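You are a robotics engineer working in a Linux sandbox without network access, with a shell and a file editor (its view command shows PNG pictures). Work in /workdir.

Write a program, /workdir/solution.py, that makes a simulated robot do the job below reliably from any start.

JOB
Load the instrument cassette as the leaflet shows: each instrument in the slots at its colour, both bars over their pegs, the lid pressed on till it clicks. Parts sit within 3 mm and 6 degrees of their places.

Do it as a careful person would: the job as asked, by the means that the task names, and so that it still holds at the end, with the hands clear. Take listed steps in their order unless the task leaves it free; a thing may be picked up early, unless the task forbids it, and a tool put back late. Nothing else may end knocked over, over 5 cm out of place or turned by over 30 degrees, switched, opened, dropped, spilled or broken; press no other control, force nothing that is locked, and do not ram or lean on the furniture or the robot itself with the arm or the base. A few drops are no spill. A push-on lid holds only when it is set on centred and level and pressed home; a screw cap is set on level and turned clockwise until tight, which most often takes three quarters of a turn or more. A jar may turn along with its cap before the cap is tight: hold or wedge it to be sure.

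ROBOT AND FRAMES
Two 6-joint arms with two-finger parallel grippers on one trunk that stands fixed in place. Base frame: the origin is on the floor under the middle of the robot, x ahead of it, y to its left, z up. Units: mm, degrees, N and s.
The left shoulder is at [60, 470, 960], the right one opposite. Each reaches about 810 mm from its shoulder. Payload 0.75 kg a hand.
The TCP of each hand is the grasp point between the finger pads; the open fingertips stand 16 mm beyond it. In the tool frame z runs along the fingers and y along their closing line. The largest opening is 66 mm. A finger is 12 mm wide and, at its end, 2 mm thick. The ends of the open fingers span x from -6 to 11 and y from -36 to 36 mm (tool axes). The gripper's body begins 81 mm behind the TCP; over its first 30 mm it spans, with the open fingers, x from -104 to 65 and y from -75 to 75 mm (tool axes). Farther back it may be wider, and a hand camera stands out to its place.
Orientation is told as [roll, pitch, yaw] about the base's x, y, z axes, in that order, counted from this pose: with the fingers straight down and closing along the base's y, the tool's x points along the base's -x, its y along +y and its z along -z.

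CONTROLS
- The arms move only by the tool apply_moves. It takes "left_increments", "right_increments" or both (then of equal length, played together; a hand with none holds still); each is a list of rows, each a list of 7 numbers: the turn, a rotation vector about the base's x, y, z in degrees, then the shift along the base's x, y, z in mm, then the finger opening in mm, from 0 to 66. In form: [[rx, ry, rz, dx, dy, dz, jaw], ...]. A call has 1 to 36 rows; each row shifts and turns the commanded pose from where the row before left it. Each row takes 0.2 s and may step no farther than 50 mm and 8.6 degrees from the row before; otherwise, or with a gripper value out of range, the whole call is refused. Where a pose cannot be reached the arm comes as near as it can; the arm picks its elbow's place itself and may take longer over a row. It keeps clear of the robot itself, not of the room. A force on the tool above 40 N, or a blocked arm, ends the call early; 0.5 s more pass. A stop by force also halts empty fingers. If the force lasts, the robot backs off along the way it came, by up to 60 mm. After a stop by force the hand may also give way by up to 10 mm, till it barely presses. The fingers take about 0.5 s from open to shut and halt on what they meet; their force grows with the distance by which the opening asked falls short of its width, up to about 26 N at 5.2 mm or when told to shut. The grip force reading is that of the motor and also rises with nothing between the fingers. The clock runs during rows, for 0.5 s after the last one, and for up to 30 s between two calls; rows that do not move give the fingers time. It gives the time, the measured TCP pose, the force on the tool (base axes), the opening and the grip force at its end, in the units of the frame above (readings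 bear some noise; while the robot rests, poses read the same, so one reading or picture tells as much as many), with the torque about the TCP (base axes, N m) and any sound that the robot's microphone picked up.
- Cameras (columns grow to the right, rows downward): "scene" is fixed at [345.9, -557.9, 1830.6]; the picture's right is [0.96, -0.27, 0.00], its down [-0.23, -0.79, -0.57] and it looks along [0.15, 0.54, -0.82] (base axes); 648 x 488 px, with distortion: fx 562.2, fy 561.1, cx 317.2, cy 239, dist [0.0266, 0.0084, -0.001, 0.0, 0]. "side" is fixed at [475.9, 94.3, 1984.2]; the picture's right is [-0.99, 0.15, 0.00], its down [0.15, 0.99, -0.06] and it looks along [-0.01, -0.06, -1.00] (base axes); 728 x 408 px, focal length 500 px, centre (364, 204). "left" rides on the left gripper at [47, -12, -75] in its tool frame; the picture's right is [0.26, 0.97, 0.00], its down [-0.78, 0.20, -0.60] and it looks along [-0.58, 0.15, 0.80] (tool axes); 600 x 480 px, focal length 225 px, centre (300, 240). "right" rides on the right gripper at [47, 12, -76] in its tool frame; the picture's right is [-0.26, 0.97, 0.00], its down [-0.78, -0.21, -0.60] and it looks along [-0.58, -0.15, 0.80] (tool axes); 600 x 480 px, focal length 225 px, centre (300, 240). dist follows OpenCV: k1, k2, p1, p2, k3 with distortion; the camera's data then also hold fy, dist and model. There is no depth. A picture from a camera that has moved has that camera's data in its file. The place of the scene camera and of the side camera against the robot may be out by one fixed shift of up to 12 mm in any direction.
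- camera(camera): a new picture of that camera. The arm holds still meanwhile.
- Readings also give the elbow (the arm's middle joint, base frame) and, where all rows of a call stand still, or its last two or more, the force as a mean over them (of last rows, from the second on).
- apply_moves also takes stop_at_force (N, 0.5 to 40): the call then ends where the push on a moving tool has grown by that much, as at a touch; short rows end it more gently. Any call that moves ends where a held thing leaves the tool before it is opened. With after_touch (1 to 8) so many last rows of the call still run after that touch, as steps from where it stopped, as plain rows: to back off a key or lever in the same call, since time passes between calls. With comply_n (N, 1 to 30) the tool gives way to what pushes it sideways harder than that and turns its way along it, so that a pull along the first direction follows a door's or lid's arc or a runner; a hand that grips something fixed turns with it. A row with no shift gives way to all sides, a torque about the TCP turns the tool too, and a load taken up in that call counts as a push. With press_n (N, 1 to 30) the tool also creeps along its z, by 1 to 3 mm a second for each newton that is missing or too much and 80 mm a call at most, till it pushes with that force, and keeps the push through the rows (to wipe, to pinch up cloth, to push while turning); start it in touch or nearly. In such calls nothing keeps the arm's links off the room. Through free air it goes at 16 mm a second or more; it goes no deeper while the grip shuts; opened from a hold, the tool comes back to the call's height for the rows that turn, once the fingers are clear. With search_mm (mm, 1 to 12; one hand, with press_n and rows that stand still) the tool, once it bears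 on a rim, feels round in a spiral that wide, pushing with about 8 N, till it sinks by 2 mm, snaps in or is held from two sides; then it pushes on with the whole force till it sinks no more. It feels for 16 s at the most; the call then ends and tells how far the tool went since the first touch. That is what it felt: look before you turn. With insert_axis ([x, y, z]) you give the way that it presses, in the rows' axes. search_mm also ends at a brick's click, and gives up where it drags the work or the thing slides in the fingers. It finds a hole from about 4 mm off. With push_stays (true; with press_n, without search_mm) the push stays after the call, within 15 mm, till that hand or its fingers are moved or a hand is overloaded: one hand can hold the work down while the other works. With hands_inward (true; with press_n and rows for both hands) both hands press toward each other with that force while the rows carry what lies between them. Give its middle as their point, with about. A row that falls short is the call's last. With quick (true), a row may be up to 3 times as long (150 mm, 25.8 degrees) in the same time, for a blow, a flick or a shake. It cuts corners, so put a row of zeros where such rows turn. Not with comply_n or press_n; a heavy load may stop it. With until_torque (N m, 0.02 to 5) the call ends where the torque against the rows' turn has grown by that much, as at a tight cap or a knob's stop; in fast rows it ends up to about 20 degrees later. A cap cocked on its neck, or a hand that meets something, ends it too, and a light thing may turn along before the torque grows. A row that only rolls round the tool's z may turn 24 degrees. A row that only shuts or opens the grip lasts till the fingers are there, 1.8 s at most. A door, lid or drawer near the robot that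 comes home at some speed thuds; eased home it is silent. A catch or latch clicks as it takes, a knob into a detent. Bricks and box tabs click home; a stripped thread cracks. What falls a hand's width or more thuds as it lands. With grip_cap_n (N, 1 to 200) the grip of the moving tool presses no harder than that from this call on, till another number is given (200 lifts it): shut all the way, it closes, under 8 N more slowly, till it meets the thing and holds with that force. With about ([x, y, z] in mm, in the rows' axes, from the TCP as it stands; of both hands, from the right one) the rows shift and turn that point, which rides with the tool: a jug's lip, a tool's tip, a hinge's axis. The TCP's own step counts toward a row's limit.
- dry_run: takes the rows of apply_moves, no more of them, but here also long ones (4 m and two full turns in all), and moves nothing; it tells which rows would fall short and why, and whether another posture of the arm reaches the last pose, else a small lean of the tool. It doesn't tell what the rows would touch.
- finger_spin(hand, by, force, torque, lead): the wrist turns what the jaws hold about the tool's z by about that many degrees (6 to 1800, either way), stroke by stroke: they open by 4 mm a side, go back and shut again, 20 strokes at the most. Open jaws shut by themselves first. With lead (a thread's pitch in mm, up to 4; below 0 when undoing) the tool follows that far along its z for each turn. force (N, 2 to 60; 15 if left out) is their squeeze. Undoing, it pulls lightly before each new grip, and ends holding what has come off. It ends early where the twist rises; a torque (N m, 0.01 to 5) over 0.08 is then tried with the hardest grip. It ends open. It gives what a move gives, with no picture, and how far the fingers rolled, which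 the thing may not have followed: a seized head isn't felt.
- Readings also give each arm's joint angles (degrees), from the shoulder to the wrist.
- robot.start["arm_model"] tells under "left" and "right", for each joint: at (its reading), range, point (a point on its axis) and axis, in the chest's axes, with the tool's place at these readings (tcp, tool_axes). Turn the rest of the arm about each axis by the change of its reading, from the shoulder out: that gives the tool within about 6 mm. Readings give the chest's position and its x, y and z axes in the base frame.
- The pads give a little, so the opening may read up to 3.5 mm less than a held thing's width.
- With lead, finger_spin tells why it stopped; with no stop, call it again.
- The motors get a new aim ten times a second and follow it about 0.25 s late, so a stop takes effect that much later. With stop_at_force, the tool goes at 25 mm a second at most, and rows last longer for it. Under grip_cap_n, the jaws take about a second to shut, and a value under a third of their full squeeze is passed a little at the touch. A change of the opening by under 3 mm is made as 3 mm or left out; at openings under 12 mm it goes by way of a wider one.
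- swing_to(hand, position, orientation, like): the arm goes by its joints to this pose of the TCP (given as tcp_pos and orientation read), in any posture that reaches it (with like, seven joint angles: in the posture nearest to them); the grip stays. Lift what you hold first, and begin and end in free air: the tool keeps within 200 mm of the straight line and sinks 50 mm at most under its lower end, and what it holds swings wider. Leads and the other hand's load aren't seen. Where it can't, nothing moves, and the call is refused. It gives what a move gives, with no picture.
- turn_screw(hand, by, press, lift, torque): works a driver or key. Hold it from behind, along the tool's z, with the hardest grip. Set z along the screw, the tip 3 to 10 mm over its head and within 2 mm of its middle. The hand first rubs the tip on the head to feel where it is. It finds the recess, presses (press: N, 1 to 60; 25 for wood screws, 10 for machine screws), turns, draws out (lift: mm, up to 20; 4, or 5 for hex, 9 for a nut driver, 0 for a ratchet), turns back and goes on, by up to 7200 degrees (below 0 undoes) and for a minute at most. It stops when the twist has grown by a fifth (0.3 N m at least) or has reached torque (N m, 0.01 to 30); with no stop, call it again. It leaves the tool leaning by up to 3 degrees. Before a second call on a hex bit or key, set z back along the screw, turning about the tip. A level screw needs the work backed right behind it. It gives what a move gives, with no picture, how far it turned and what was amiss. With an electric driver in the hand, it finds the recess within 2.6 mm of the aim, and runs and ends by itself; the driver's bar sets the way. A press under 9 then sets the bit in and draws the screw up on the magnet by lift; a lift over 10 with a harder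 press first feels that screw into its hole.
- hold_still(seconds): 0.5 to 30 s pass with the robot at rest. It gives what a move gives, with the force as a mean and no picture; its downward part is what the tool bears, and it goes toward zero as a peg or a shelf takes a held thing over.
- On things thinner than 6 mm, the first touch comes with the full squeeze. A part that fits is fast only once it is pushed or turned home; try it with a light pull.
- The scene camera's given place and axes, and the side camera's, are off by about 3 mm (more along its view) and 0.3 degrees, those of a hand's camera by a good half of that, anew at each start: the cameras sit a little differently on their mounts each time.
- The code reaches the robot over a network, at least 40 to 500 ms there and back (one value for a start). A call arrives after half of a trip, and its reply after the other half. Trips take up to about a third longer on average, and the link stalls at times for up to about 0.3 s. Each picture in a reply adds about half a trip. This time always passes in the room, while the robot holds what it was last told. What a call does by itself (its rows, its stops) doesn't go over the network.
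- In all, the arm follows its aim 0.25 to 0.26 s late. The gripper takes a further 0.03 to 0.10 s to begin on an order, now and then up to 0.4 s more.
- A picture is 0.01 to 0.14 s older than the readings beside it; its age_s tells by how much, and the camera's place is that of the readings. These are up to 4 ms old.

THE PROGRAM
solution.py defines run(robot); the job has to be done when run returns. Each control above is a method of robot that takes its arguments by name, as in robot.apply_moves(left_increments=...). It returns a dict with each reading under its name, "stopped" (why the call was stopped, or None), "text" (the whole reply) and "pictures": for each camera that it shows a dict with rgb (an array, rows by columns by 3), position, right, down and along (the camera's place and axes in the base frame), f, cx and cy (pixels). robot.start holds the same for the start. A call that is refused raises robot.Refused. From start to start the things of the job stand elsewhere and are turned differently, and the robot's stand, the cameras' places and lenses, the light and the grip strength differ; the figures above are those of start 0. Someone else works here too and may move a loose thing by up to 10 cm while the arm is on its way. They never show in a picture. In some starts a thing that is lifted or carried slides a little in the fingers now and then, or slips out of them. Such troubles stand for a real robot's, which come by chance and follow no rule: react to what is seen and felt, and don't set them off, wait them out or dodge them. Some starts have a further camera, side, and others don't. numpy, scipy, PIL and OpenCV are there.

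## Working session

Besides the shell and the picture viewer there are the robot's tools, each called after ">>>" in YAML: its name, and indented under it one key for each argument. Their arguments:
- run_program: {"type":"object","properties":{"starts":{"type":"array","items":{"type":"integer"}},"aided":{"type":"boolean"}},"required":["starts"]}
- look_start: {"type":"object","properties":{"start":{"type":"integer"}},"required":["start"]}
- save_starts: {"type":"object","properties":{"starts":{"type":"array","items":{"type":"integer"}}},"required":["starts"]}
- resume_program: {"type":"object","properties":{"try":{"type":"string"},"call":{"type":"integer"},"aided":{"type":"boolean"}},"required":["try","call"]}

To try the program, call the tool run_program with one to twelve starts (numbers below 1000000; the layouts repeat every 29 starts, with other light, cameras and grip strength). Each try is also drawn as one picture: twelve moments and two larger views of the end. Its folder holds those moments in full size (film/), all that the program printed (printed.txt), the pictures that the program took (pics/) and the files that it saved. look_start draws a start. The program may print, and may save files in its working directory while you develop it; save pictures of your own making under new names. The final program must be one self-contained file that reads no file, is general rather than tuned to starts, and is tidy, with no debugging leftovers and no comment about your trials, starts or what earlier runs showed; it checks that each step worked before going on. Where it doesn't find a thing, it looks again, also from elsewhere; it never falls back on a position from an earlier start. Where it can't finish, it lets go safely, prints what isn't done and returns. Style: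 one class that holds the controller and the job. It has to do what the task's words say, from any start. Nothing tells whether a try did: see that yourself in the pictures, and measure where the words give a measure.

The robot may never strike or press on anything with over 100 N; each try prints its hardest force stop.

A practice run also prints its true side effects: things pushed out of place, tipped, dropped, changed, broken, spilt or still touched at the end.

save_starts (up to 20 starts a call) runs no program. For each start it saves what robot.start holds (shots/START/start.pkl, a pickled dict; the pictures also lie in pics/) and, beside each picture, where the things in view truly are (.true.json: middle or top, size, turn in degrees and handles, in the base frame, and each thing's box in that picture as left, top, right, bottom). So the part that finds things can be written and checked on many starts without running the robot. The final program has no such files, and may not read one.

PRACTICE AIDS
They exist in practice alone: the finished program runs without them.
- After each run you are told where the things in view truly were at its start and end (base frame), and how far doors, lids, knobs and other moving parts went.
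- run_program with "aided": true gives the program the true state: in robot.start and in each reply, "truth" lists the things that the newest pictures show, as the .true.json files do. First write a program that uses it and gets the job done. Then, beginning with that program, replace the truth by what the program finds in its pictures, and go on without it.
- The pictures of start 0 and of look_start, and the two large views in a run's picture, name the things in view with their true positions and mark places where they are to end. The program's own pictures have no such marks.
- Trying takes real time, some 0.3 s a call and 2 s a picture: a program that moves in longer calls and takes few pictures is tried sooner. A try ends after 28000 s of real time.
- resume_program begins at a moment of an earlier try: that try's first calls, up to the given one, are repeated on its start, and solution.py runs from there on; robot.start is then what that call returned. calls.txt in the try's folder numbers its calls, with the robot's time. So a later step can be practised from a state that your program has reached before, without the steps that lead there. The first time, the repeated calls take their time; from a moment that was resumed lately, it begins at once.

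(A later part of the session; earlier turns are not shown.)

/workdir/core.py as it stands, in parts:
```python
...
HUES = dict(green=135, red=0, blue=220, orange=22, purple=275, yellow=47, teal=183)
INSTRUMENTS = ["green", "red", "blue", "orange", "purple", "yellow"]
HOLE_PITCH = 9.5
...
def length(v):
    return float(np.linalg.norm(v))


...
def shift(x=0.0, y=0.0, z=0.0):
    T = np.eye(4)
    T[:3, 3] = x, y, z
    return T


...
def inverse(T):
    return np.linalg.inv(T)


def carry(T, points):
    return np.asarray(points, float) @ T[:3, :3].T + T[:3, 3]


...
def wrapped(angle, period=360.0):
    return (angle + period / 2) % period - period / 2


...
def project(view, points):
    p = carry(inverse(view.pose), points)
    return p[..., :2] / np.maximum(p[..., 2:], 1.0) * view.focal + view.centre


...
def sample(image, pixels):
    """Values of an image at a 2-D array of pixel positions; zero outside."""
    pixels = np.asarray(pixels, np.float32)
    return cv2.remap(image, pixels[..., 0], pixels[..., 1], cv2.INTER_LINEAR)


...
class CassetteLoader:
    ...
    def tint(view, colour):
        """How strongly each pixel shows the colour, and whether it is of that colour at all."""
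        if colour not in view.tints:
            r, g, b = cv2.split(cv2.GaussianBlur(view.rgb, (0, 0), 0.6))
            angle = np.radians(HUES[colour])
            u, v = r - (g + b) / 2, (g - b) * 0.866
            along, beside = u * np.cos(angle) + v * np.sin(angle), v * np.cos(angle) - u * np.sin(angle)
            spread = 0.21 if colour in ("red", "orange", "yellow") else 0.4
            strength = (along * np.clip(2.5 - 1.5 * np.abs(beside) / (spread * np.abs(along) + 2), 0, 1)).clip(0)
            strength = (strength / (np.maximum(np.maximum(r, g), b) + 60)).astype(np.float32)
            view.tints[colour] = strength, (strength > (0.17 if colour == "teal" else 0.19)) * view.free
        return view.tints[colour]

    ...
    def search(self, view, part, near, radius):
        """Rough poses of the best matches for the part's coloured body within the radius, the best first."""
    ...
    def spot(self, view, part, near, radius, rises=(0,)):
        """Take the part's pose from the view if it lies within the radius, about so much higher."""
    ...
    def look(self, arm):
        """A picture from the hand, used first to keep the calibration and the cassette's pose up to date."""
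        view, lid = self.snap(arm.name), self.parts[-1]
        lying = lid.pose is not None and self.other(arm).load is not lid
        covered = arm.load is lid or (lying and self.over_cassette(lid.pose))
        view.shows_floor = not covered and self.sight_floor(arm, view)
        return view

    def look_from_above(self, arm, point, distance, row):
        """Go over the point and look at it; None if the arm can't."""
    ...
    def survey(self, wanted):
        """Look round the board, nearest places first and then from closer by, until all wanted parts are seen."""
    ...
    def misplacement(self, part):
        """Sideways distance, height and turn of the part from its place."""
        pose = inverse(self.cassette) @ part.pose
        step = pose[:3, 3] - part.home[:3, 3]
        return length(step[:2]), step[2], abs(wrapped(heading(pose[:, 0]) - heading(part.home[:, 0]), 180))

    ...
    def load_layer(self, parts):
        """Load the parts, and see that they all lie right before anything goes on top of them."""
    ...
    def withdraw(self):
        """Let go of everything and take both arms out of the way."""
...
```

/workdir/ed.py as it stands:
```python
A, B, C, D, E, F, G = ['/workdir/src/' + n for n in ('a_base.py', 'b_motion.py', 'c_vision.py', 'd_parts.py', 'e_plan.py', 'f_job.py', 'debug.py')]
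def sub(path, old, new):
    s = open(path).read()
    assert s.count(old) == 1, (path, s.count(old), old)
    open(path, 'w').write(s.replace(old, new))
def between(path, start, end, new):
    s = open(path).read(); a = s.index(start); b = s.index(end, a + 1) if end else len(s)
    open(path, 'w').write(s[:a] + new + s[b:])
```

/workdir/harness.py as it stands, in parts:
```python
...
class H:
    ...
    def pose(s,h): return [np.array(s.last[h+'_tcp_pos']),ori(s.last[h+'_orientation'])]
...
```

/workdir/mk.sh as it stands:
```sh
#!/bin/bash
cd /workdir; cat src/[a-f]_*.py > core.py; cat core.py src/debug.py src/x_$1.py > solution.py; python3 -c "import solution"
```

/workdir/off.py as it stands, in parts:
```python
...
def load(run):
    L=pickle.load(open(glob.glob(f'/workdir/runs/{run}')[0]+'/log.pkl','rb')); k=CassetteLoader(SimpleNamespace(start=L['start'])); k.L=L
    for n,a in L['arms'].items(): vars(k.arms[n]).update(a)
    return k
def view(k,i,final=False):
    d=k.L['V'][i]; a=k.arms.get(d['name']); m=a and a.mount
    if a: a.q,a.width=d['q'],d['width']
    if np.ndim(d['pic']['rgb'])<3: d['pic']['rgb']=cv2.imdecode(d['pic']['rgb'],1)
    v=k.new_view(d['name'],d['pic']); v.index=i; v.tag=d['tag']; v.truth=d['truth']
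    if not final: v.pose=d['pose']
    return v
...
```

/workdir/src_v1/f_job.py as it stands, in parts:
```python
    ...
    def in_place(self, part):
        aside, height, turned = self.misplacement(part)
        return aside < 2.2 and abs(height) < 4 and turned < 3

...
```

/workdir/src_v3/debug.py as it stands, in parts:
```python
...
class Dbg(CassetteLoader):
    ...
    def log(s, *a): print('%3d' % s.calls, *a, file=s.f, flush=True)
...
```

View /workdir/v/a.png

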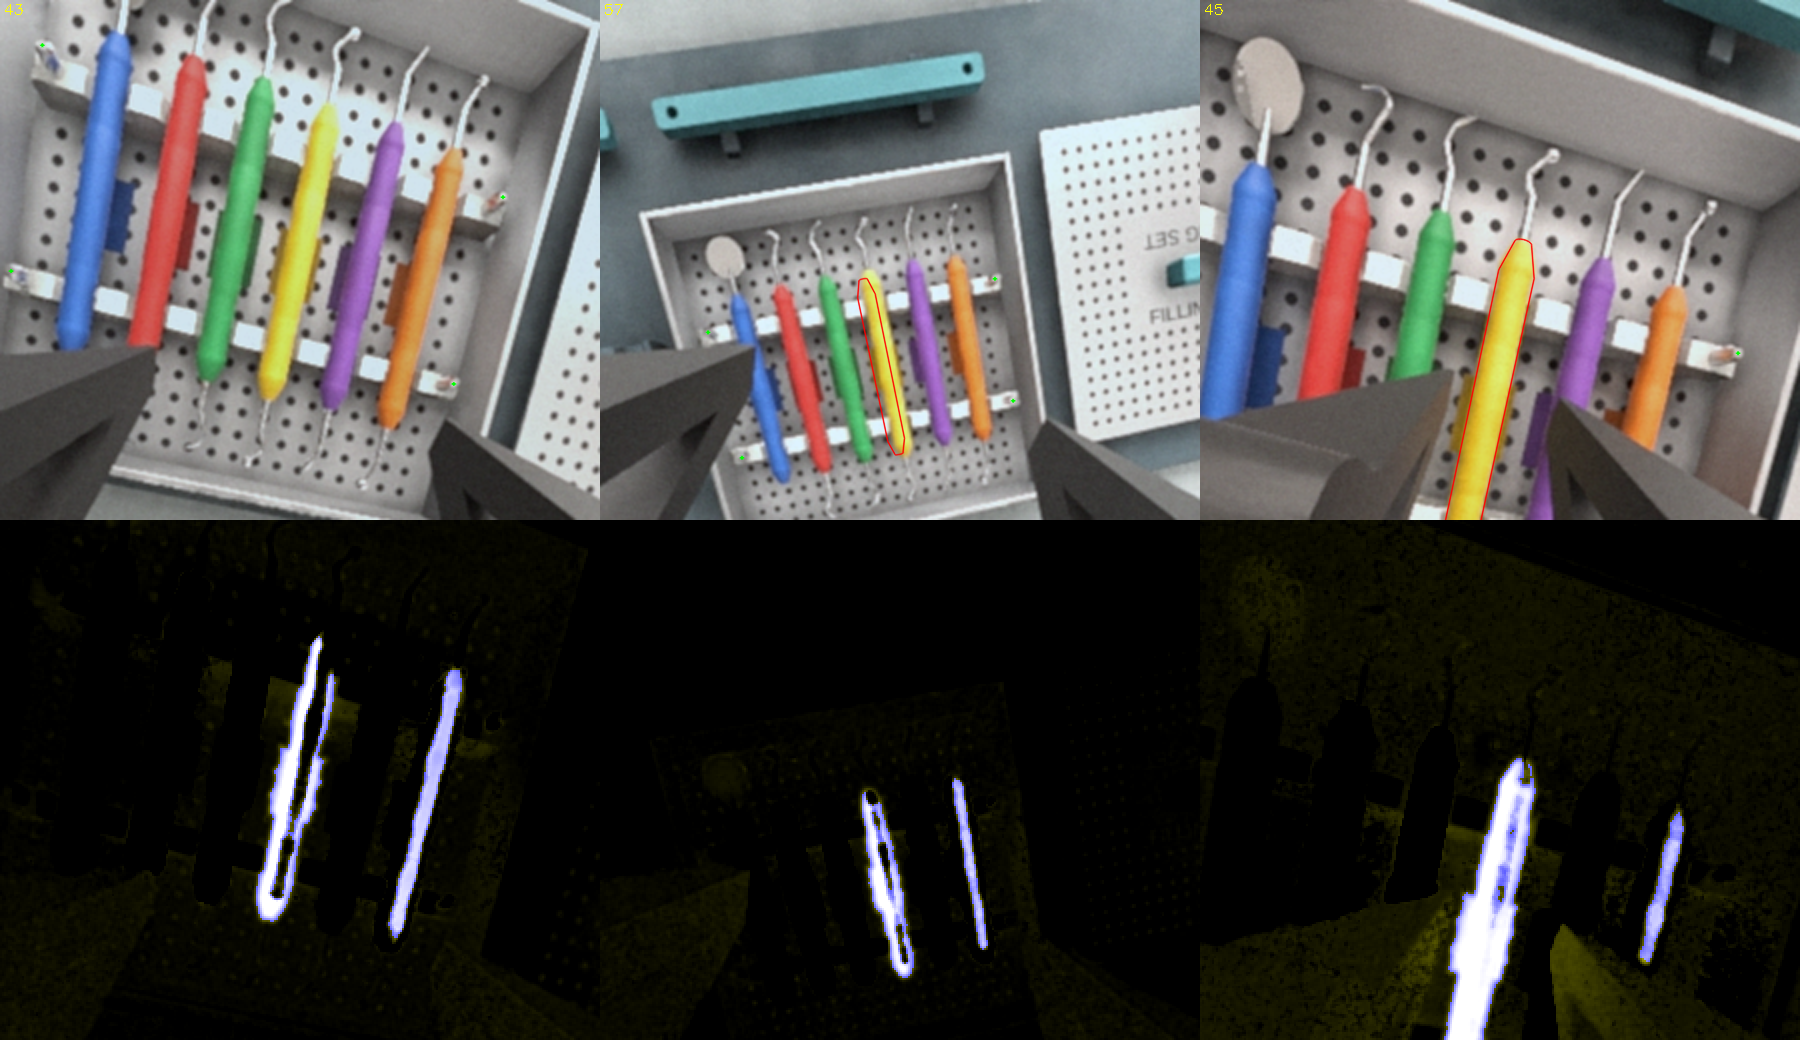

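```bash
cd /workdir && cat > u16.py <<'E'
from off import *
import colorsys
def hue(c):
    r,g,b=np.moveaxis(c,-1,0); return np.degrees(np.arctan2((g-b)*.866, r-(g+b)/2))
k=load('031_start206'); v=view(k,43); d=k.L['V'][43]
raw=d['pic']['rgb'].astype(np.float32)
for col in ('yellow','orange','red'):
    P=np.array([(25,k.L['slots'][col]+5.5*np.sin(a),12.5+5.5*np.cos(a)) for a in np.radians(np.arange(-60,61,20))])
    px=project(v,carry(d['cassette'],P))[None]
    print(col); 
    for a,b in zip(sample(raw,px)[0],sample(v.rgb,px)[0]): print(a.round(),b.round(),hue(a).round(),hue(b).round())
E
python3 u16.py
cat > u17.py <<'E'
from off import *
import os
def hue(c):
    r,g,b=np.moveaxis(c,-1,0); return np.degrees(np.arctan2((g-b)*.866, r-(g+b)/2))
for run in sorted(sum((glob.glob('runs/'+g) for g in sys.argv[1:]),[])):
    if not os.path.exists(run+'/log.pkl'): continue
    k=load(run[5:])
    I=[i for i,d in enumerate(k.L['V']) if len(d['fits'])==6 and i>25]
    if not I: continue
    v=view(k,I[0]); d=k.L['V'][I[0]]; raw=d['pic']['rgb'].astype(np.float32)
    out=run[5:]+' g'+str((v.rgb.sum((0,1))/raw.sum((0,1))).round(2))
    for col in INSTRUMENTS:
        P=np.array([(x,k.L['slots'][col]+5.5*np.sin(a),12.5+5.5*np.cos(a)) for a in np.radians(np.arange(-30,31,10)) for x in range(-10,41,3)])
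        px=project(v,carry(d['cassette'],P))[None]
        h=wrapped(hue(sample(v.rgb,px)[0])-HUES[col])
        out+=' %s %3d %3d %3d (%3d)'%(col[0],*np.percentile(h,[5,50,95]),np.percentile(sample(raw,px)[0].max(1),90))
    print(out)
E
python3 u17.py '029*' '030*' '031*' '024*'
```

```text
yellow
[197. 168.  82.] [184. 170.  87.] 46.0 53.0
[254. 244. 106.] [237. 247. 113.] 56.0 64.0
[253. 254. 108.] [236. 258. 115.] 60.0 68.0
[255. 254. 113.] [237. 258. 120.] 60.0 68.0
[255. 242.  90.] [237. 246.  95.] 56.0 63.0
[253. 210.  56.] [236. 214.  59.] 48.0 53.0
[236. 183.  54.] [220. 186.  57.] 44.0 49.0
orange
[160.  95.  55.] [149.  96.  59.] 22.0 25.0
[221. 140.  84.] [206. 142.  89.] 24.0 27.0
[252. 169.  88.] [235. 171.  93.] 29.0 33.0
[255. 184.  98.] [237. 187. 104.] 33.0 38.0
[255. 175.  91.] [237. 178.  97.] 31.0 35.0
[255. 147.  64.] [237. 149.  68.] 26.0 29.0
[235. 121.  50.] [218. 123.  53.] 23.0 25.0
red
[247.  90.  81.] [230.  92.  86.] 3.0 2.0
[255. 102.  93.] [237. 104.  99.] 3.0 2.0
[254. 112. 100.] [237. 114. 106.] 4.0 3.0
[255. 104.  95.] [237. 105. 101.] 3.0 2.0
[250.  80.  72.] [233.  81.  77.] 2.0 1.0
[221.  84.  78.] [205.  86.  83.] 2.0 1.0
[172.  83.  78.] [160.  85.  82.] 3.0 1.0
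024_start116 g[1.02 1.   0.98] g   0   0   1 (190) r   0   1   1 (242) b   0   0   0 (234) o   1   2   4 (255) p   0   1   3 (207) y   0   2   5 (255)
024_start118 g[0.97 0.98 1.05] g  -4  -2   0 (183) r   1   1   2 (250) b   0   0   1 (207) o   1   3   4 (254) p   2   4   7 (179) y   0   2   5 (255)
024_start119 g[1.04 0.98 0.98] g  -1   0   0 (149) r   0   1   2 (196) b   0   0   1 (189) o   1   2   2 (205) p   0   1   4 (159) y   0   0   0 (212)
024_start123 g[1.   0.99 1.01] g  -1   0   0 (144) r   0   1   1 (188) b   0   1   2 (172) o  -1   0   1 (202) p   0   0   2 (149) y  -1  -1   0 (214)
024_start125 g[1.03 1.01 0.97] g   0   0   1 (181) r   0   1   1 (227) b  -1   0   0 (216) o   2   3   4 (238) p   1   2   4 (196) y   0   2   3 (239)
024_start126 g[0.95 1.01 1.05] g   0   0   1 (163) r   0   0   1 (232) b   0   1   2 (197) o   0   1   2 (242) p   0   0   2 (168) y   0   0   1 (253)
024_start127 g[0.99 1.   1.01] g  -1   0   2 (161) r   0   1   2 (210) b   0   0   2 (190) o   0   2   3 (217) p  -1   0   3 (169) y   0   1   3 (227)
024_start130 g[1.01 1.   0.99] g  -1   0   1 (187) r   0   1   2 (245) b   0   0   1 (232) o   1   3   5 (254) p   0   2   5 (201) y   0   3   6 (255)
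024_start131 g[1.01 1.01 0.99] g  -3  -1   0 (176) r   0   1   2 (231) b   0   0   1 (209) o   0   2   3 (252) p   2   4   6 (188) y   0   0   2 (255)
024_start132 g[1.01 1.01 0.98] g   1   2   3 (170) r   0   1   1 (225) b  -1   0   0 (214) o   2   3   5 (242) p   0   0   2 (195) y   1   2   3 (246)
024_start134 g[1.   0.99 1.01] g  -4  -2  -1 (192) r   0   1   2 (251) b   0   1   1 (224) o   0   1   2 (247) p   2   4   6 (198) y   0   1   7 (255)
024_start135 g[1.05 1.01 0.95] g  -1   1   2 (206) r   0   0   1 (254) b   0   0   2 (251) o   0   2   4 (255) p   1   2   6 (236) y  -1   2   8 (255)
029_start148 g[1.02 1.01 0.97] g  -2   0   0 (168) r   1   1   1 (223) b   0   0   1 (214) o   1   3   4 (237) p   1   3   6 (187) y   0   1   1 (242)
029_start152 g[1.04 0.98 0.98] g  -2   0   0 (195) r   0   1   2 (239) b   0   0   0 (233) o   1   3   4 (251) p   2   4   7 (206) y   0   1   3 (254)
029_start158 g[1.02 0.99 0.99] g  -1   0   1 (191) r   0   1   2 (241) b  -1   0   0 (232) o   2   4   5 (246) p   1   2   6 (198) y   0   3   4 (250)
029_start162 g[0.97 1.01 1.03] g  -3   0   0 (181) r   1   1   2 (246) b   0   0   2 (219) o   1   3   5 (252) p  -1   0   5 (189) y   1   4   6 (255)
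029_start165 g[1.03 1.   0.97] g  -1  -1   0 (200) r   0   1   1 (254) b   0   0   0 (241) o   1   3   5 (255) p   3   4   6 (219) y   0   3   8 (255)
029_start166 g[1. 1. 1.] g  -1   0   1 (182) r   0   1   2 (235) b   0   0   0 (215) o   1   2   3 (245) p   0   2   4 (192) y   0   1   2 (252)
029_start167 g[0.98 1.   1.02] g  -4  -2  -1 (202) r   1   1   2 (252) b  -1   0   1 (225) o   2   5   8 (254) p   5   6  11 (212) y   0   6  10 (254)
029_start168 g[0.99 1.   1.01] g  -2  -1   0 (166) r   1   1   2 (216) b   0   0   0 (196) o   1   3   4 (231) p   0   2   4 (175) y   0   2   4 (233)
029_start170 g[1.01 1.   0.99] g  -1   0   0 (147) r   0   1   1 (196) b   0   0   1 (177) o   0   1   2 (213) p   0   2   4 (158) y   0   0   0 (221)
029_start171 g[1.   1.01 1.  ] g  -4  -1   0 (158) r   0   1   2 (208) b   0   0   1 (191) o   1   3   4 (216) p   2   3   6 (174) y   0   3   6 (219)
029_start172 g[0.97 1.01 1.02] g  -3  -1   0 (148) r   1   1   2 (206) b   0   1   2 (177) o   0   2   3 (225) p   2   3   6 (160) y  -1   0   1 (228)
029_start173 g[0.96 0.99 1.05] g  -2  -1   0 (129) r   0   1   2 (178) b   0   1   2 (151) o   0   0   1 (192) p  -1   0   2 (129) y   0   0   0 (200)
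030_start174 g[1.   1.01 1.  ] g   0   0   1 (208) r   1   1   2 (254) b  -2  -1   0 (247) o   5   8   9 (252) p   1   3   6 (223) y   4  10  13 (254)
030_start176 g[0.97 1.02 1.01] g  -2  -1   0 (196) r   1   1   2 (255) b   0   0   1 (234) o   2   5   6 (255) p   2   3   6 (202) y   2   6  10 (255)
030_start182 g[1.05 1.   0.95] g   0   1   2 (162) r   0   0   1 (202) b   0   0   2 (201) o   0   2   3 (228) p  -2   0   1 (185) y   0   0   1 (235)
030_start183 g[1.05 1.01 0.94] g   2   3   4 (179) r   0   0   1 (216) b  -3  -2   0 (221) o   4   6   7 (221) p   0   1   2 (206) y   2   4   7 (222)
030_start184 g[1.02 0.99 0.99] g  -2   0   0 (197) r   0   1   1 (247) b   0   1   2 (229) o   0   1   2 (250) p   0   3   8 (204) y   0   0   5 (254)
030_start185 g[0.96 1.01 1.03] g  -2   0   0 (189) r   0   1   1 (253) b   0   0   1 (214) o   1   2   5 (255) p   0   2   6 (201) y   0   3  10 (255)
030_start186 g[0.98 0.99 1.02] g   0   1   3 (220) r   1   1   2 (246) b  -3  -2  -1 (239) o   8  12  16 (246) p   2   4   5 (228) y   9  14  16 (246)
030_start188 g[1.   0.99 1.01] g  -3  -2  -1 (191) r   0   1   2 (248) b   0   0   1 (220) o   1   3   4 (254) p   3   5   9 (197) y   0   2   6 (255)
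030_start190 g[0.99 0.99 1.02] g  -1   0   2 (140) r   0   1   1 (189) b   0   0   1 (168) o   1   3   4 (201) p   0   0   3 (146) y   0   1   2 (209)
030_start193 g[0.98 1.01 1.02] g  -1   0   1 (219) r   0   1   1 (255) b  -1   0   0 (249) o   3   8  11 (255) p   0   1   5 (231) y   3  12  16 (255)
030_start197 g[1.02 1.   0.98] g  -2   0   0 (170) r   0   1   2 (221) b   0   0   1 (204) o   0   1   2 (230) p   1   3   5 (180) y   0   0   0 (250)
030_start198 g[1.04 1.   0.97] g  -1   0   0 (174) r   0   1   1 (214) b  -1   0   0 (208) o   0   2   4 (222) p   1   3   6 (193) y   0   1   4 (229)
031_start204 g[1.03 1.01 0.96] g  -1   0   0 (150) r   0   1   1 (196) b   0   0   1 (184) o   0   2   2 (211) p   3   4   6 (167) y  -1   0   0 (218)
031_start206 g[0.93 1.01 1.07] g   0   0   1 (214) r   0   1   2 (255) b  -1   0   0 (240) o   6  11  14 (255) p   0   1   4 (218) y   8  17  22 (255)
031_start207 g[0.99 1.02 0.99] g  -2  -1   0 (177) r   0   1   2 (234) b  -1   0   1 (214) o   2   3   5 (243) p   1   3   6 (190) y   0   2   4 (249)
031_start208 g[1.04 1.   0.96] g  -1   0   0 (192) r   0   1   2 (243) b   0   0   0 (236) o   1   2   4 (250) p   1   2   4 (208) y   0   1   5 (255)
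031_start209 g[1.   0.99 1.01] g  -2  -1   0 (167) r   0   1   1 (226) b   0   0   1 (199) o   1   2   3 (242) p   2   4   6 (173) y   0   0   1 (249)
031_start213 g[1.   1.01 0.99] g  -2  -1   0 (156) r   0   1   2 (216) b   0   0   2 (196) o   0   1   2 (220) p   1   3   5 (163) y   0   0   0 (235)
031_start217 g[0.98 1.01 1.01] g  -2   0   1 (160) r   0   1   2 (217) b  -1   0   2 (192) o   1   3   4 (227) p   0   3   5 (167) y   0   1   3 (238)
031_start218 g[1.01 1.   0.99] g   0   0   1 (145) r   0   1   1 (190) b   0   0   1 (177) o   0   1   2 (206) p  -1   0   1 (156) y   0   0   1 (215)
031_start220 g[1.03 0.99 0.98] g   0   0   1 (188) r   0   1   1 (234) b   0   0   0 (232) o   1   2   3 (243) p   0   0   2 (202) y   0   1   2 (248)
031_start221 g[0.99 0.99 1.01] g   0   0   2 (161) r   0   0   1 (214) b   0   1   2 (194) o   0   2   3 (230) p  -1   1   3 (172) y   0   0   1 (236)
031_start222 g[0.99 0.99 1.02] g  -3  -1   0 (163) r   0   1   2 (218) b   0   1   2 (194) o   0   1   2 (224) p   0   2   5 (169) y   0   0   1 (240)
031_start226 g[1.   1.02 0.98] g  -2  -1   0 (179) r   0   1   2 (235) b   0   0   1 (216) o   1   3   4 (244) p   3   4   9 (193) y   0   2   4 (249)
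```

```bash
cd /workdir && cat > u18.py <<'E'
from off import *
import os
res={c:[] for c in INSTRUMENTS}
for run in sorted(sum((glob.glob('runs/'+g) for g in sys.argv[1:]),[])):
    if not os.path.exists(run+'/log.pkl'): continue
    k=load(run[5:]); out=run[5:]
    I=[i for i,d in enumerate(k.L['V']) if len(d['fits'])==6 and i>25]
    if run.endswith('206'): I+=[43,44,49,50,57,58,59,64,65,66,68,73,74,81]
    for i in I:
        v=view(k,i); d=k.L['V'][i]
        for p in k.parts[:6]:
            p.home=shift(0,k.L['slots'][p.colour],12.5); k.last_fit=None
            ok=k.spot(v,p,d['cassette']@p.home,30)
            e=(inverse(d['cassette']@p.home)@p.pose)[:3,3] if ok else None
            if ok: res[p.colour].append([*e,k.last_fit[0][3]])
            if not ok or abs(e[2])>2 or length(e[:2])>2: print(run[5:],i,p.colour,e,k.last_fit and k.last_fit[0])
for c,r in res.items(): r=np.array(r); print(c,len(r),r.mean(0),r.std(0),r[:,3].min(),r[:,3].max())
E
python3 u18.py '029*' '030*' '031*'
python3 - <<'E'
from ed import *
sub(C,'''            angle = np.radians(HUES[colour])
''','''            angle = np.radians(HUES[colour] + BURNT.get(colour, 0) * (r > 0.93 * np.percentile(r, 99.9)))
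''')
sub(A,'''INSTRUMENTS = [''','''BURNT = dict(orange=7, yellow=11)  # the change of hue where a picture's red is overexposed
INSTRUMENTS = [''')
E
./mk.sh job; echo; python3 u18.py '029*' '030*' '031*'
```

```text
029_start162 44 yellow [ 0.16 -0.44 -2.3 ] (294, 284, 300, 0.26, 1)
029_start171 44 yellow [ 0.6  -0.06 -2.09] (299, 280, 300, 0.14, 1)
031_start206 56 yellow None (160, 132, 300, -0.64, 0)
031_start206 67 yellow None (178, 65, 300, 0.24, 0)
031_start206 80 yellow None None
031_start206 43 yellow None None
031_start206 44 green [ 1.71 -0.61 -2.92] (300, 240, 300, 0.15, 1)
031_start206 44 red [ 0.63 -0.35 -3.49] (300, 235, 300, 0.26, 1)
031_start206 44 blue [-0.36  0.44 -2.27] (272, 239, 300, -0.04, 1)
031_start206 44 orange [-0.62 -0.8  -2.67] (275, 269, 300, 0.08, 1)
031_start206 44 purple [ 1.56 -1.02 -3.29] (275, 255, 300, 0.0, 1)
031_start206 44 yellow [ 0.33 -0.73 -4.77] (272, 251, 300, 0.25, 1)
031_start206 49 blue [-2.43 -0.9   3.41] (279, 272, 290, -0.32, 1)
031_start206 49 yellow None (209, 76, 300, 0.02, 0)
031_start206 50 green [ 1.44  0.08 -3.36] (300, 230, 300, 0.13, 1)
031_start206 50 red [ 0.41  0.33 -2.31] (271, 268, 300, 0.17, 1)
031_start206 50 orange [-0.81 -0.36 -2.28] (270, 257, 300, 0.2, 1)
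031_start206 50 purple [ 1.54 -0.19 -2.69] (300, 239, 300, 0.17, 1)
031_start206 50 yellow [ 0.46 -0.24 -4.98] (293, 234, 300, 0.35, 1)
031_start206 57 green [ 0.9  -0.24 -3.08] (300, 227, 300, 0.11, 1)
031_start206 57 red [ 0.29  0.39 -3.67] (300, 235, 300, 0.29, 1)
031_start206 57 orange [-0.93 -1.17 -3.23] (272, 252, 300, 0.25, 1)
031_start206 57 purple [ 0.81 -1.03 -2.68] (273, 254, 300, -0.0, 1)
031_start206 57 yellow [-1.1   3.25 -8.66] (289, 209, 300, -2.45, 1)
031_start206 58 green [ 1.14 -0.14 -2.67] (297, 266, 300, 0.09, 1)
031_start206 58 red [ 0.44  0.37 -4.46] (300, 225, 300, 0.47, 1)
031_start206 58 orange [-0.96  1.49 -6.37] (283, 231, 298, -2.35, 1)
031_start206 58 yellow None (272, 89, 300, -0.8, 1)
031_start206 59 green [ 1.35  0.42 -3.58] (256, 221, 260, 0.16, 1)
031_start206 59 orange [-0.6  -0.91 -3.88] (270, 258, 300, 0.32, 1)
031_start206 59 purple [ 1.29 -0.53 -3.02] (300, 233, 300, 0.17, 1)
031_start206 59 yellow [ 0.19  0.59 -4.51] (292, 253, 300, 0.37, 1)
031_start206 64 yellow None None
031_start206 65 green [ 1.01 -0.25 -3.15] (300, 232, 300, 0.13, 1)
031_start206 65 red [ 0.17  0.29 -3.62] (278, 242, 294, 0.32, 1)
031_start206 65 orange [-1.07 -0.99 -2.59] (271, 262, 300, 0.26, 1)
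031_start206 65 purple [ 1.06 -0.73 -2.86] (272, 249, 300, 0.02, 1)
031_start206 65 yellow [  1.53   3.13 -11.6 ] (286, 213, 300, -2.5, 1)
031_start206 66 green [ 1.27 -0.06 -2.87] (300, 256, 300, 0.12, 1)
031_start206 66 red [ 0.5   0.32 -3.33] (300, 233, 300, 0.26, 1)
031_start206 66 blue [-0.74  0.31 -2.34] (291, 240, 300, -0.01, 1)
031_start206 66 orange [-0.75 -0.85 -2.09] (276, 270, 300, 0.18, 1)
031_start206 66 purple [ 1.07 -0.78 -2.56] (275, 263, 300, 0.03, 1)
031_start206 66 yellow [ 0.74 -0.6  -2.43] (272, 269, 300, 0.21, 1)
031_start206 68 green [ 1.72 -0.24 -3.22] (300, 223, 300, 0.15, 1)
031_start206 68 red [ 0.64  0.19 -3.45] (300, 237, 300, 0.36, 1)
031_start206 68 orange [-0.34 -1.54 -3.94] (277, 261, 300, 0.23, 1)
031_start206 68 yellow [  0.87   2.41 -12.77] (278, 179, 300, -2.28, 1)
031_start206 73 yellow None (201, 78, 300, 0.06, 0)
031_start206 74 green [ 1.18 -0.1  -3.25] (300, 231, 300, 0.09, 1)
031_start206 74 red [ 0.3   0.25 -2.38] (249, 238, 282, 0.19, 1)
031_start206 74 orange [-0.79 -1.07 -3.16] (271, 259, 300, 0.22, 1)
031_start206 74 purple [ 1.12 -0.63 -2.3 ] (276, 254, 300, 0.04, 1)
031_start206 74 yellow [ 0.52 -0.72 -4.27] (285, 262, 300, 0.36, 1)
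031_start206 81 green [ 1.03 -0.33 -2.77] (300, 227, 300, 0.13, 1)
031_start206 81 red [ 0.38 -0.08 -4.58] (300, 231, 300, 0.48, 1)
031_start206 81 blue [-0.75  0.42 -2.11] (217, 207, 263, 0.0, 1)
031_start206 81 orange [-0.84 -1.06 -3.16] (271, 248, 300, 0.23, 1)
031_start206 81 yellow [ 0.21  2.8  -8.63] (281, 196, 300, -2.53, 1)
031_start226 44 yellow [ 0.7  -0.65 -2.1 ] (300, 291, 300, 0.04, 1)
green 52 [ 0.43  0.02 -1.13 -0.03] [0.85 0.27 1.18 0.1 ] -0.22 0.16
red 52 [ 0.24  0.17 -0.89  0.03] [0.58 0.24 1.35 0.16] -0.19 0.48
blue 52 [-0.18  0.15 -0.23 -0.12] [0.72 0.27 0.86 0.06] -0.32 0.0
orange 52 [-0.1  -0.39 -1.19 -0.07] [0.8  0.52 1.24 0.35] -2.35 0.32
purple 52 [ 0.51 -0.3  -1.14 -0.02] [0.76 0.38 0.84 0.1 ] -0.23 0.22
yellow 44 [ 0.29  0.03 -2.33 -0.2 ] [0.79 0.97 2.84 0.72] -2.53 0.37

029_start162 44 yellow [ 0.16 -0.44 -2.31] (293, 283, 300, 0.26, 1)
029_start171 44 yellow [ 0.6  -0.06 -2.1 ] (299, 280, 300, 0.14, 1)
030_start174 44 orange [ 1.86 -0.75 -1.18] (269, 262, 300, 0.09, 1)
031_start206 67 yellow [ 0.6  -0.83 -2.04] (300, 291, 300, 0.18, 1)
031_start206 80 yellow [ 1.13 -0.25 -2.6 ] (275, 243, 300, 0.15, 1)
031_start206 43 yellow [-0.46  0.32 -2.13] (268, 237, 300, 0.11, 1)
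031_start206 44 green [ 1.71 -0.61 -2.92] (300, 240, 300, 0.15, 1)
031_start206 44 red [ 0.63 -0.35 -3.49] (300, 235, 300, 0.26, 1)
031_start206 44 blue [-0.36  0.44 -2.27] (272, 239, 300, -0.04, 1)
031_start206 44 orange [-0.62 -0.8  -2.69] (275, 269, 300, 0.08, 1)
031_start206 44 purple [ 1.56 -1.02 -3.29] (275, 255, 300, 0.0, 1)
031_start206 44 yellow [ 0.31 -0.73 -4.81] (270, 254, 300, 0.25, 1)
031_start206 49 blue [-2.43 -0.9   3.41] (279, 272, 290, -0.32, 1)
031_start206 49 yellow [-0.11 -0.2  -2.29] (282, 243, 300, 0.16, 1)
031_start206 50 green [ 1.44  0.08 -3.36] (300, 230, 300, 0.13, 1)
031_start206 50 red [ 0.41  0.33 -2.31] (271, 268, 300, 0.17, 1)
031_start206 50 orange [-0.8  -0.38 -2.37] (270, 256, 300, 0.2, 1)
031_start206 50 purple [ 1.54 -0.19 -2.69] (300, 239, 300, 0.17, 1)
031_start206 50 yellow [ 0.48 -0.24 -5.26] (292, 242, 300, 0.35, 1)
031_start206 57 green [ 0.9  -0.24 -3.08] (300, 227, 300, 0.11, 1)
031_start206 57 red [ 0.29  0.39 -3.67] (300, 235, 300, 0.29, 1)
031_start206 57 orange [-0.93 -1.17 -3.23] (272, 252, 300, 0.25, 1)
031_start206 57 purple [ 0.81 -1.03 -2.68] (273, 254, 300, -0.0, 1)
031_start206 57 yellow [-0.18 -0.3  -4.15] (282, 258, 300, 0.33, 1)
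031_start206 58 green [ 1.14 -0.14 -2.67] (297, 266, 300, 0.09, 1)
031_start206 58 red [ 0.44  0.37 -4.46] (300, 225, 300, 0.47, 1)
031_start206 58 orange [-0.84 -0.97 -2.59] (233, 225, 271, 0.22, 1)
031_start206 58 yellow [ 0.18 -0.65 -4.73] (270, 254, 300, 0.4, 1)
031_start206 59 green [ 1.35  0.42 -3.58] (256, 221, 260, 0.16, 1)
031_start206 59 orange [-0.6  -0.91 -3.88] (269, 257, 300, 0.31, 1)
031_start206 59 purple [ 1.29 -0.53 -3.02] (300, 233, 300, 0.17, 1)
031_start206 59 yellow [ 0.2   0.6  -4.66] (292, 255, 300, 0.37, 1)
031_start206 64 yellow [ 0.83 -0.56 -2.72] (281, 236, 300, 0.25, 1)
031_start206 65 green [ 1.01 -0.25 -3.15] (300, 232, 300, 0.13, 1)
031_start206 65 red [ 0.17  0.29 -3.62] (278, 242, 294, 0.32, 1)
031_start206 65 orange [-1.07 -0.99 -2.6 ] (271, 262, 300, 0.26, 1)
031_start206 65 purple [ 1.06 -0.73 -2.86] (272, 249, 300, 0.02, 1)
031_start206 65 yellow [ 0.71 -0.81 -5.42] (274, 268, 300, 0.44, 1)
031_start206 66 green [ 1.27 -0.06 -2.87] (300, 256, 300, 0.12, 1)
031_start206 66 red [ 0.5   0.32 -3.33] (300, 233, 300, 0.26, 1)
031_start206 66 blue [-0.74  0.31 -2.34] (291, 240, 300, -0.01, 1)
031_start206 66 orange [-0.76 -0.85 -2.1 ] (276, 270, 300, 0.17, 1)
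031_start206 66 purple [ 1.07 -0.78 -2.56] (275, 263, 300, 0.03, 1)
031_start206 66 yellow [ 0.71 -0.63 -2.63] (271, 271, 300, 0.21, 1)
031_start206 68 green [ 1.72 -0.24 -3.22] (300, 223, 300, 0.15, 1)
031_start206 68 red [ 0.64  0.19 -3.45] (300, 237, 300, 0.36, 1)
031_start206 68 orange [-0.32 -1.63 -4.26] (278, 264, 300, 0.24, 1)
031_start206 68 yellow [ 1.37 -0.96 -4.66] (270, 268, 300, 0.33, 1)
031_start206 74 green [ 1.18 -0.1  -3.25] (300, 231, 300, 0.09, 1)
031_start206 74 red [ 0.3   0.25 -2.38] (249, 238, 282, 0.19, 1)
031_start206 74 orange [-0.79 -1.07 -3.16] (271, 259, 300, 0.22, 1)
031_start206 74 purple [ 1.12 -0.63 -2.3 ] (276, 254, 300, 0.04, 1)
031_start206 74 yellow [ 0.48 -0.73 -4.58] (286, 260, 300, 0.36, 1)
031_start206 81 green [ 1.03 -0.33 -2.77] (300, 227, 300, 0.13, 1)
031_start206 81 red [ 0.38 -0.08 -4.58] (300, 231, 300, 0.48, 1)
031_start206 81 blue [-0.75  0.42 -2.11] (217, 207, 263, 0.0, 1)
031_start206 81 orange [-0.85 -1.05 -3.14] (271, 248, 300, 0.23, 1)
031_start206 81 yellow [ 0.84 -0.62 -3.55] (271, 271, 300, 0.28, 1)
031_start226 44 yellow [ 0.7  -0.65 -2.09] (300, 291, 300, 0.04, 1)
green 52 [ 0.43  0.02 -1.13 -0.03] [0.85 0.27 1.18 0.1 ] -0.22 0.16
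red 52 [ 0.24  0.17 -0.89  0.03] [0.58 0.24 1.35 0.16] -0.19 0.48
blue 52 [-0.18  0.15 -0.23 -0.12] [0.72 0.27 0.86 0.06] -0.32 0.0
orange 52 [-0.1  -0.44 -1.13 -0.02] [0.8  0.46 1.05 0.14] -0.25 0.31
purple 52 [ 0.51 -0.3  -1.14 -0.02] [0.76 0.38 0.84 0.1 ] -0.23 0.22
yellow 52 [ 0.31 -0.3  -1.92  0.08] [0.73 0.36 1.41 0.17] -0.22 0.44
```

```bash
cd /workdir && python3 - <<'E'
import re,glob,numpy as np
for kind in ('spot','hand'):
    v=[]
    for f in sorted(glob.glob('runs/03[01]*/log.txt')):
        for l in open(f):
            m=re.search(r' %s v.*\(\((\d+), (\d+), (\d+), ([-\d.]+), (\d)\)'%kind,l)
            if m and 'False' not in l:
                v.append(float(m[4]))
                if abs(v[-1])>0.9: print(f[5:17],l.strip()[:190])
    print(kind,len(v),np.percentile(v,[0,1,5,50,95,99,100]))
E
```

```text
030_start174 41    spot v12 second bar [145.9  -5.4  10.    0.    2.6 -91.4] ((302, 263, 340, -1.61, 1), array([ 1.43, -2.77]))
030_start174 239    spot v50 first bar [ 35.    0.3  23.9   0.    0.  -90. ] ((329, 224, 340, -1.06, 1), array([ 3.63, -1.06]))
030_start176 41    spot v12 second bar [144.9  -6.3  12.1   0.    0.  -90. ] ((300, 271, 340, -1.61, 1), array([ 2.08, -1.76]))
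030_start176 225    spot v48 first bar [ 34.3   0.2  24.9   0.    0.  -89.9] ((318, 254, 340, -1.82, 1), array([ 4.56, -0.7 ]))
030_start176 254    spot v53 second bar [-33.7   0.3  24.5   0.   -0.  -89.7] ((322, 225, 340, -1.5, 1), array([3.85, 0.99]))
030_start182 36    spot v12 second bar [144.8  -6.2  11.6   0.    0.  -90. ] ((302, 258, 340, -1.25, 1), array([ 1.59, -0.96]))
030_start183 35    spot v12 second bar [145.9  -5.3  10.4   0.    2.8 -91.4] ((304, 265, 340, -1.88, 1), array([ 1.98, -2.77]))
030_start186 35    spot v12 second bar [144.8  -6.   12.4   0.    0.  -90.1] ((302, 279, 340, -1.6, 1), array([ 1.8, -1.9]))
030_start193 41    spot v12 second bar [144.9  -6.2  11.5   0.    0.  -90. ] ((305, 283, 340, -1.37, 1), array([ 1.54, -1.71]))
030_start193 216    spot v48 first bar [ 33.9   0.4  24.8   0.   -0.  -89.8] ((323, 244, 340, -1.61, 1), array([3.91, 1.22]))
031_start204 41    spot v12 second bar [145.5  -5.6  10.1   0.    2.3 -91. ] ((300, 260, 340, -1.4, 1), array([ 1.78, -2.79]))
031_start206 265    spot v57 yellow instrument [ -0.6 -10.1  -5.8  -0.    0.    0.2] ((274, 205, 300, -2.67, 1), array([-0.36,  0.25]))
031_start206 301    spot v65 yellow instrument [ 1.3 -9.8 -7.3 -0.   0.  -0.4] ((281, 214, 300, -2.59, 1), array([-0.58, -0.29]))
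031_start207 36    spot v12 second bar [145.5  -5.6  10.4   0.    2.3 -91. ] ((305, 266, 340, -1.57, 1), array([ 2.02, -2.62]))
031_start208 39    spot v12 second bar [144.7  -6.1  12.9   0.    0.  -90. ] ((302, 267, 340, -1.92, 1), array([ 2.36, -2.25]))
031_start220 235    spot v51 second bar [145.9  -7.5   7.4   0.    0.  -90.1] ((266, 242, 266, -1.14, 0), array([ 4.3 , -0.23]))
031_start221 41    spot v12 second bar [145.6  -5.5  10.5   0.    2.4 -91.1] ((302, 259, 340, -1.67, 1), array([ 2.67, -2.83]))
spot 1000 [-2.67   -1.5703 -0.3    -0.01    0.3     0.41    0.49  ]
030_start186 47    hand v15 True change [-0.3   0.06  0.21  0.    0.   -0.02] at [ 0.7 12.1 57.8 -0.1  0.2 -0.4] w 9.5 ((171, 152, 193, -0.93, 0), array([-0.4 ,  0.5 , -0.01, -0.1 ,  1.61]))
031_start204 81    hand v20 True change [ 1.54  0.16 -2.91 -0.    0.   -0.08] at [ 2.2 38.1 49.9 -0.1  0.2  0.1] w 9.4 ((166, 152, 195, -1.16, 0), array([ 0.87,  0.48, -4.05,  0.  ,  1.45]))
hand 414 [-1.16   -0.8587 -0.7435 -0.44    0.08    0.3248  0.45  ]
```

```bash
cd /workdir && python3 - <<'E'
from ed import *
between(F,'    def judge(self, part):','    def load(self, part):','''    def in_place(self, part):
        aside, height, turned = self.misplacement(part)
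        if part.kind == "lid":
            return self.clicked and aside < 6 and height < 3
        return aside < 2.2 and -6 < height < 2.5 and turned < 3

    def judge(self, part):
        """Note whether the part lies in its place; if it seems just beside it, a closer look decides."""
        if part.kind != "lid" and not self.in_place(part) and self.misplacement(part)[0] < 8:
            home = self.cassette @ part.home
            view = self.look_from_above(self.left, home[:3, 3], 140, row=135)
            if view is not None:
                self.spot(view, part, home, 30, (0, 8))
        part.done = self.in_place(part)

    def inspect(self, arm, parts):
        """Look at the parts from above and judge them."""
        middle = np.mean([part.pose[:3, 3] for part in parts], 0)
        view = self.look_from_above(arm, middle, 190, row=125) or self.look(arm)
        for part in parts:
            part.done = False
            if not self.spot(view, part, part.pose, 30):
                self.survey([part])
            self.judge(part)

''')
E
./mk.sh job; grep -n "def judge" -B22 -A32 core.py; cat ed.py
```

```text
1184-                continue
1185-            self.send(arm, [], rest=3)
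1186-            try:
1187-                if arm.load is not None and arm.width > 5 and not self.clicked:
1188-                    self.set_back(arm)
1189-            finally:
1190-                self.let_go(arm)
1191-
1192-    # ---------------------------------------------------------------- the job
1193-
1194-    def misplacement(self, part):
1195-        """Sideways distance, height and turn of the part from its place."""
1196-        pose = inverse(self.cassette) @ part.pose
1197-        step = pose[:3, 3] - part.home[:3, 3]
1198-        return length(step[:2]), step[2], abs(wrapped(heading(pose[:, 0]) - heading(part.home[:, 0]), 180))
1199-
1200-    def in_place(self, part):
1201-        aside, height, turned = self.misplacement(part)
1202-        if part.kind == "lid":
1203-            return self.clicked and aside < 6 and height < 3
1204-        return aside < 2.2 and -6 < height < 2.5 and turned < 3
1205-
1206:    def judge(self, part):
1207-        """Note whether the part lies in its place; if it seems just beside it, a closer look decides."""
1208-        if part.kind != "lid" and not self.in_place(part) and self.misplacement(part)[0] < 8:
1209-            home = self.cassette @ part.home
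1210-            view = self.look_from_above(self.left, home[:3, 3], 140, row=135)
1211-            if view is not None:
1212-                self.spot(view, part, home, 30, (0, 8))
1213-        part.done = self.in_place(part)
1214-
1215-    def inspect(self, arm, parts):
1216-        """Look at the parts from above and judge them."""
1217-        middle = np.mean([part.pose[:3, 3] for part in parts], 0)
1218-        view = self.look_from_above(arm, middle, 190, row=125) or self.look(arm)
1219-        for part in parts:
1220-            part.done = False
1221-            if not self.spot(view, part, part.pose, 30):
1222-                self.survey([part])
1223-            self.judge(part)
1224-
1225-    def load(self, part):
1226-        """Bring the part to its place, and again if a look shows that it didn't get there."""
1227-        upset = False
1228-        for _ in range(10):
1229-            try:
1230-                if upset:
1231-                    self.recover()
1232-                    self.survey([part])
1233-                    self.judge(part)
1234-                    upset = False
1235-                if part.done or self.clicked:
1236-                    return
1237-                arm, grip, goal = self.plan(part)
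1238-                if arm is None:
A, B, C, D, E, F, G = ['/workdir/src/' + n for n in ('a_base.py', 'b_motion.py', 'c_vision.py', 'd_parts.py', 'e_plan.py', 'f_job.py', 'debug.py')]
def sub(path, old, new):
    s = open(path).read()
    assert s.count(old) == 1, (path, s.count(old), old)
    open(path, 'w').write(s.replace(old, new))
def between(path, start, end, new):
    s = open(path).read(); a = s.index(start); b = s.index(end, a + 1) if end else len(s)
    open(path, 'w').write(s[:a] + new + s[b:])
```

```bash
cd /workdir && python3 - <<'E'
from ed import *
sub(F,'''            home = self.cassette @ part.home
            view = self.look_from_above(self.left, home[:3, 3], 140, row=135)
            if view is not None:
                self.spot(view, part, home, 30, (0, 8))
''','''            view = self.look_from_above(self.left, part.pose[:3, 3], 140, row=135)
            if view is not None:
                self.spot(view, part, part.pose, 30)
''')
E
ls runs/031_start206/ck_*
cat > src/x_close.py <<'E'
RESUME = ('031_start206', 178)
def body(k):
    def close(parts):
        for part in parts:
            view = k.look_from_above(k.left, part.pose[:3, 3], 140, row=135)
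            k.spot(view, part, part.pose, 30); print(part.name, view.index, np.round(k.misplacement(part), 1), k.last_fit[0])
    k.load_layer(k.parts[:6]); close(k.parts[:6])
    k.load_layer(k.parts[6:8]); close(k.parts[6:8])
    k.load(k.parts[8]); k.withdraw()
E
./mk.sh close
```

```text
runs/031_start206/ck_120.pkl
runs/031_start206/ck_146.pkl
runs/031_start206/ck_178.pkl
runs/031_start206/ck_265.pkl
runs/031_start206/ck_311.pkl
runs/031_start206/ck_41.pkl
runs/031_start206/ck_68.pkl
runs/031_start206/ck_99.pkl
```

>>> resume_program:
  try: "031_start206"
  call: 178

```text
start 206: the program ran to its end; ended at 712 s after 227 calls; force stops 0; side effects: none; picture: runs/032_start206/film.png
truly, at the start (base frame, mm): blue mirror middle [510.0, 249.0, 925.0], turned -96.0 degrees; red explorer middle [505.0, 343.0, 925.0], turned -96.0 degrees; green scaler middle [489.0, 189.0, 925.0], turned -96.0 degrees; yellow excavator middle [502.0, 312.0, 925.0], turned -96.0 degrees; purple plugger middle [492.0, 220.0, 925.0], turned -96.0 degrees; orange burnisher middle [499.0, 282.0, 925.0], turned -96.0 degrees; retaining bar middle [640.0, 241.0, 921.0], turned -96.0 degrees; retaining bar middle [620.0, 42.0, 921.0], turned -96.0 degrees; cassette lid middle [475.0, -159.0, 922.0], turned -96.0 degrees; instrument cassette middle [477.0, 63.0, 927.0], turned -96.0 degrees; instrument board middle [515.0, 47.0, 914.0], turned -96.0 degrees
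truly, at the end (base frame, mm): blue mirror middle [496.0, 124.0, 926.0], turned -96.0 degrees; red explorer middle [480.0, 100.0, 926.0], turned -96.0 degrees; green scaler middle [478.0, 75.0, 926.0], turned -96.0 degrees; yellow excavator middle [474.0, 51.0, 926.0], turned -96.0 degrees; purple plugger middle [473.0, 26.0, 926.0], turned -96.0 degrees; orange burnisher middle [469.0, 1.0, 926.0], turned -96.0 degrees; retaining bar middle [510.0, 59.0, 936.0], turned -96.0 degrees; retaining bar middle [442.0, 66.0, 936.0], turned -96.0 degrees; cassette lid middle [476.0, 63.0, 953.0], turned -96.0 degrees; folded scrub top middle [718.0, -454.0, 929.0], turned -94.0 degrees; folded scrub top middle [724.0, -450.0, 909.0], turned -97.0 degrees; instrument cassette middle [476.0, 63.0, 927.0], turned -96.0 degrees
green instrument 6 [ 0.7 -0.8  0. ] (300, 238, 300, -0.13, 1)
red instrument 7 [ 0.4 -0.9  0.4] (300, 248, 300, 0.01, 1)
blue instrument 8 [ 1.1 -0.3  0.1] (290, 245, 300, -0.23, 1)
orange instrument 9 [1.5 0.8 0.1] (288, 248, 300, -0.25, 1)
purple instrument 10 [ 0.5 -0.6  0.2] (294, 242, 300, -0.16, 1)
yellow instrument 11 [ 0.4 -1.   0.1] (289, 257, 300, -0.1, 1)
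ok sec 0.5 1.9 c266 p13
first bar 31 [ 0.6 -0.5  0. ] (340, 258, 340, -0.27, 1)
second bar 32 [ 2.1 -0.1  0.8] (319, 206, 340, -0.44, 1)
```

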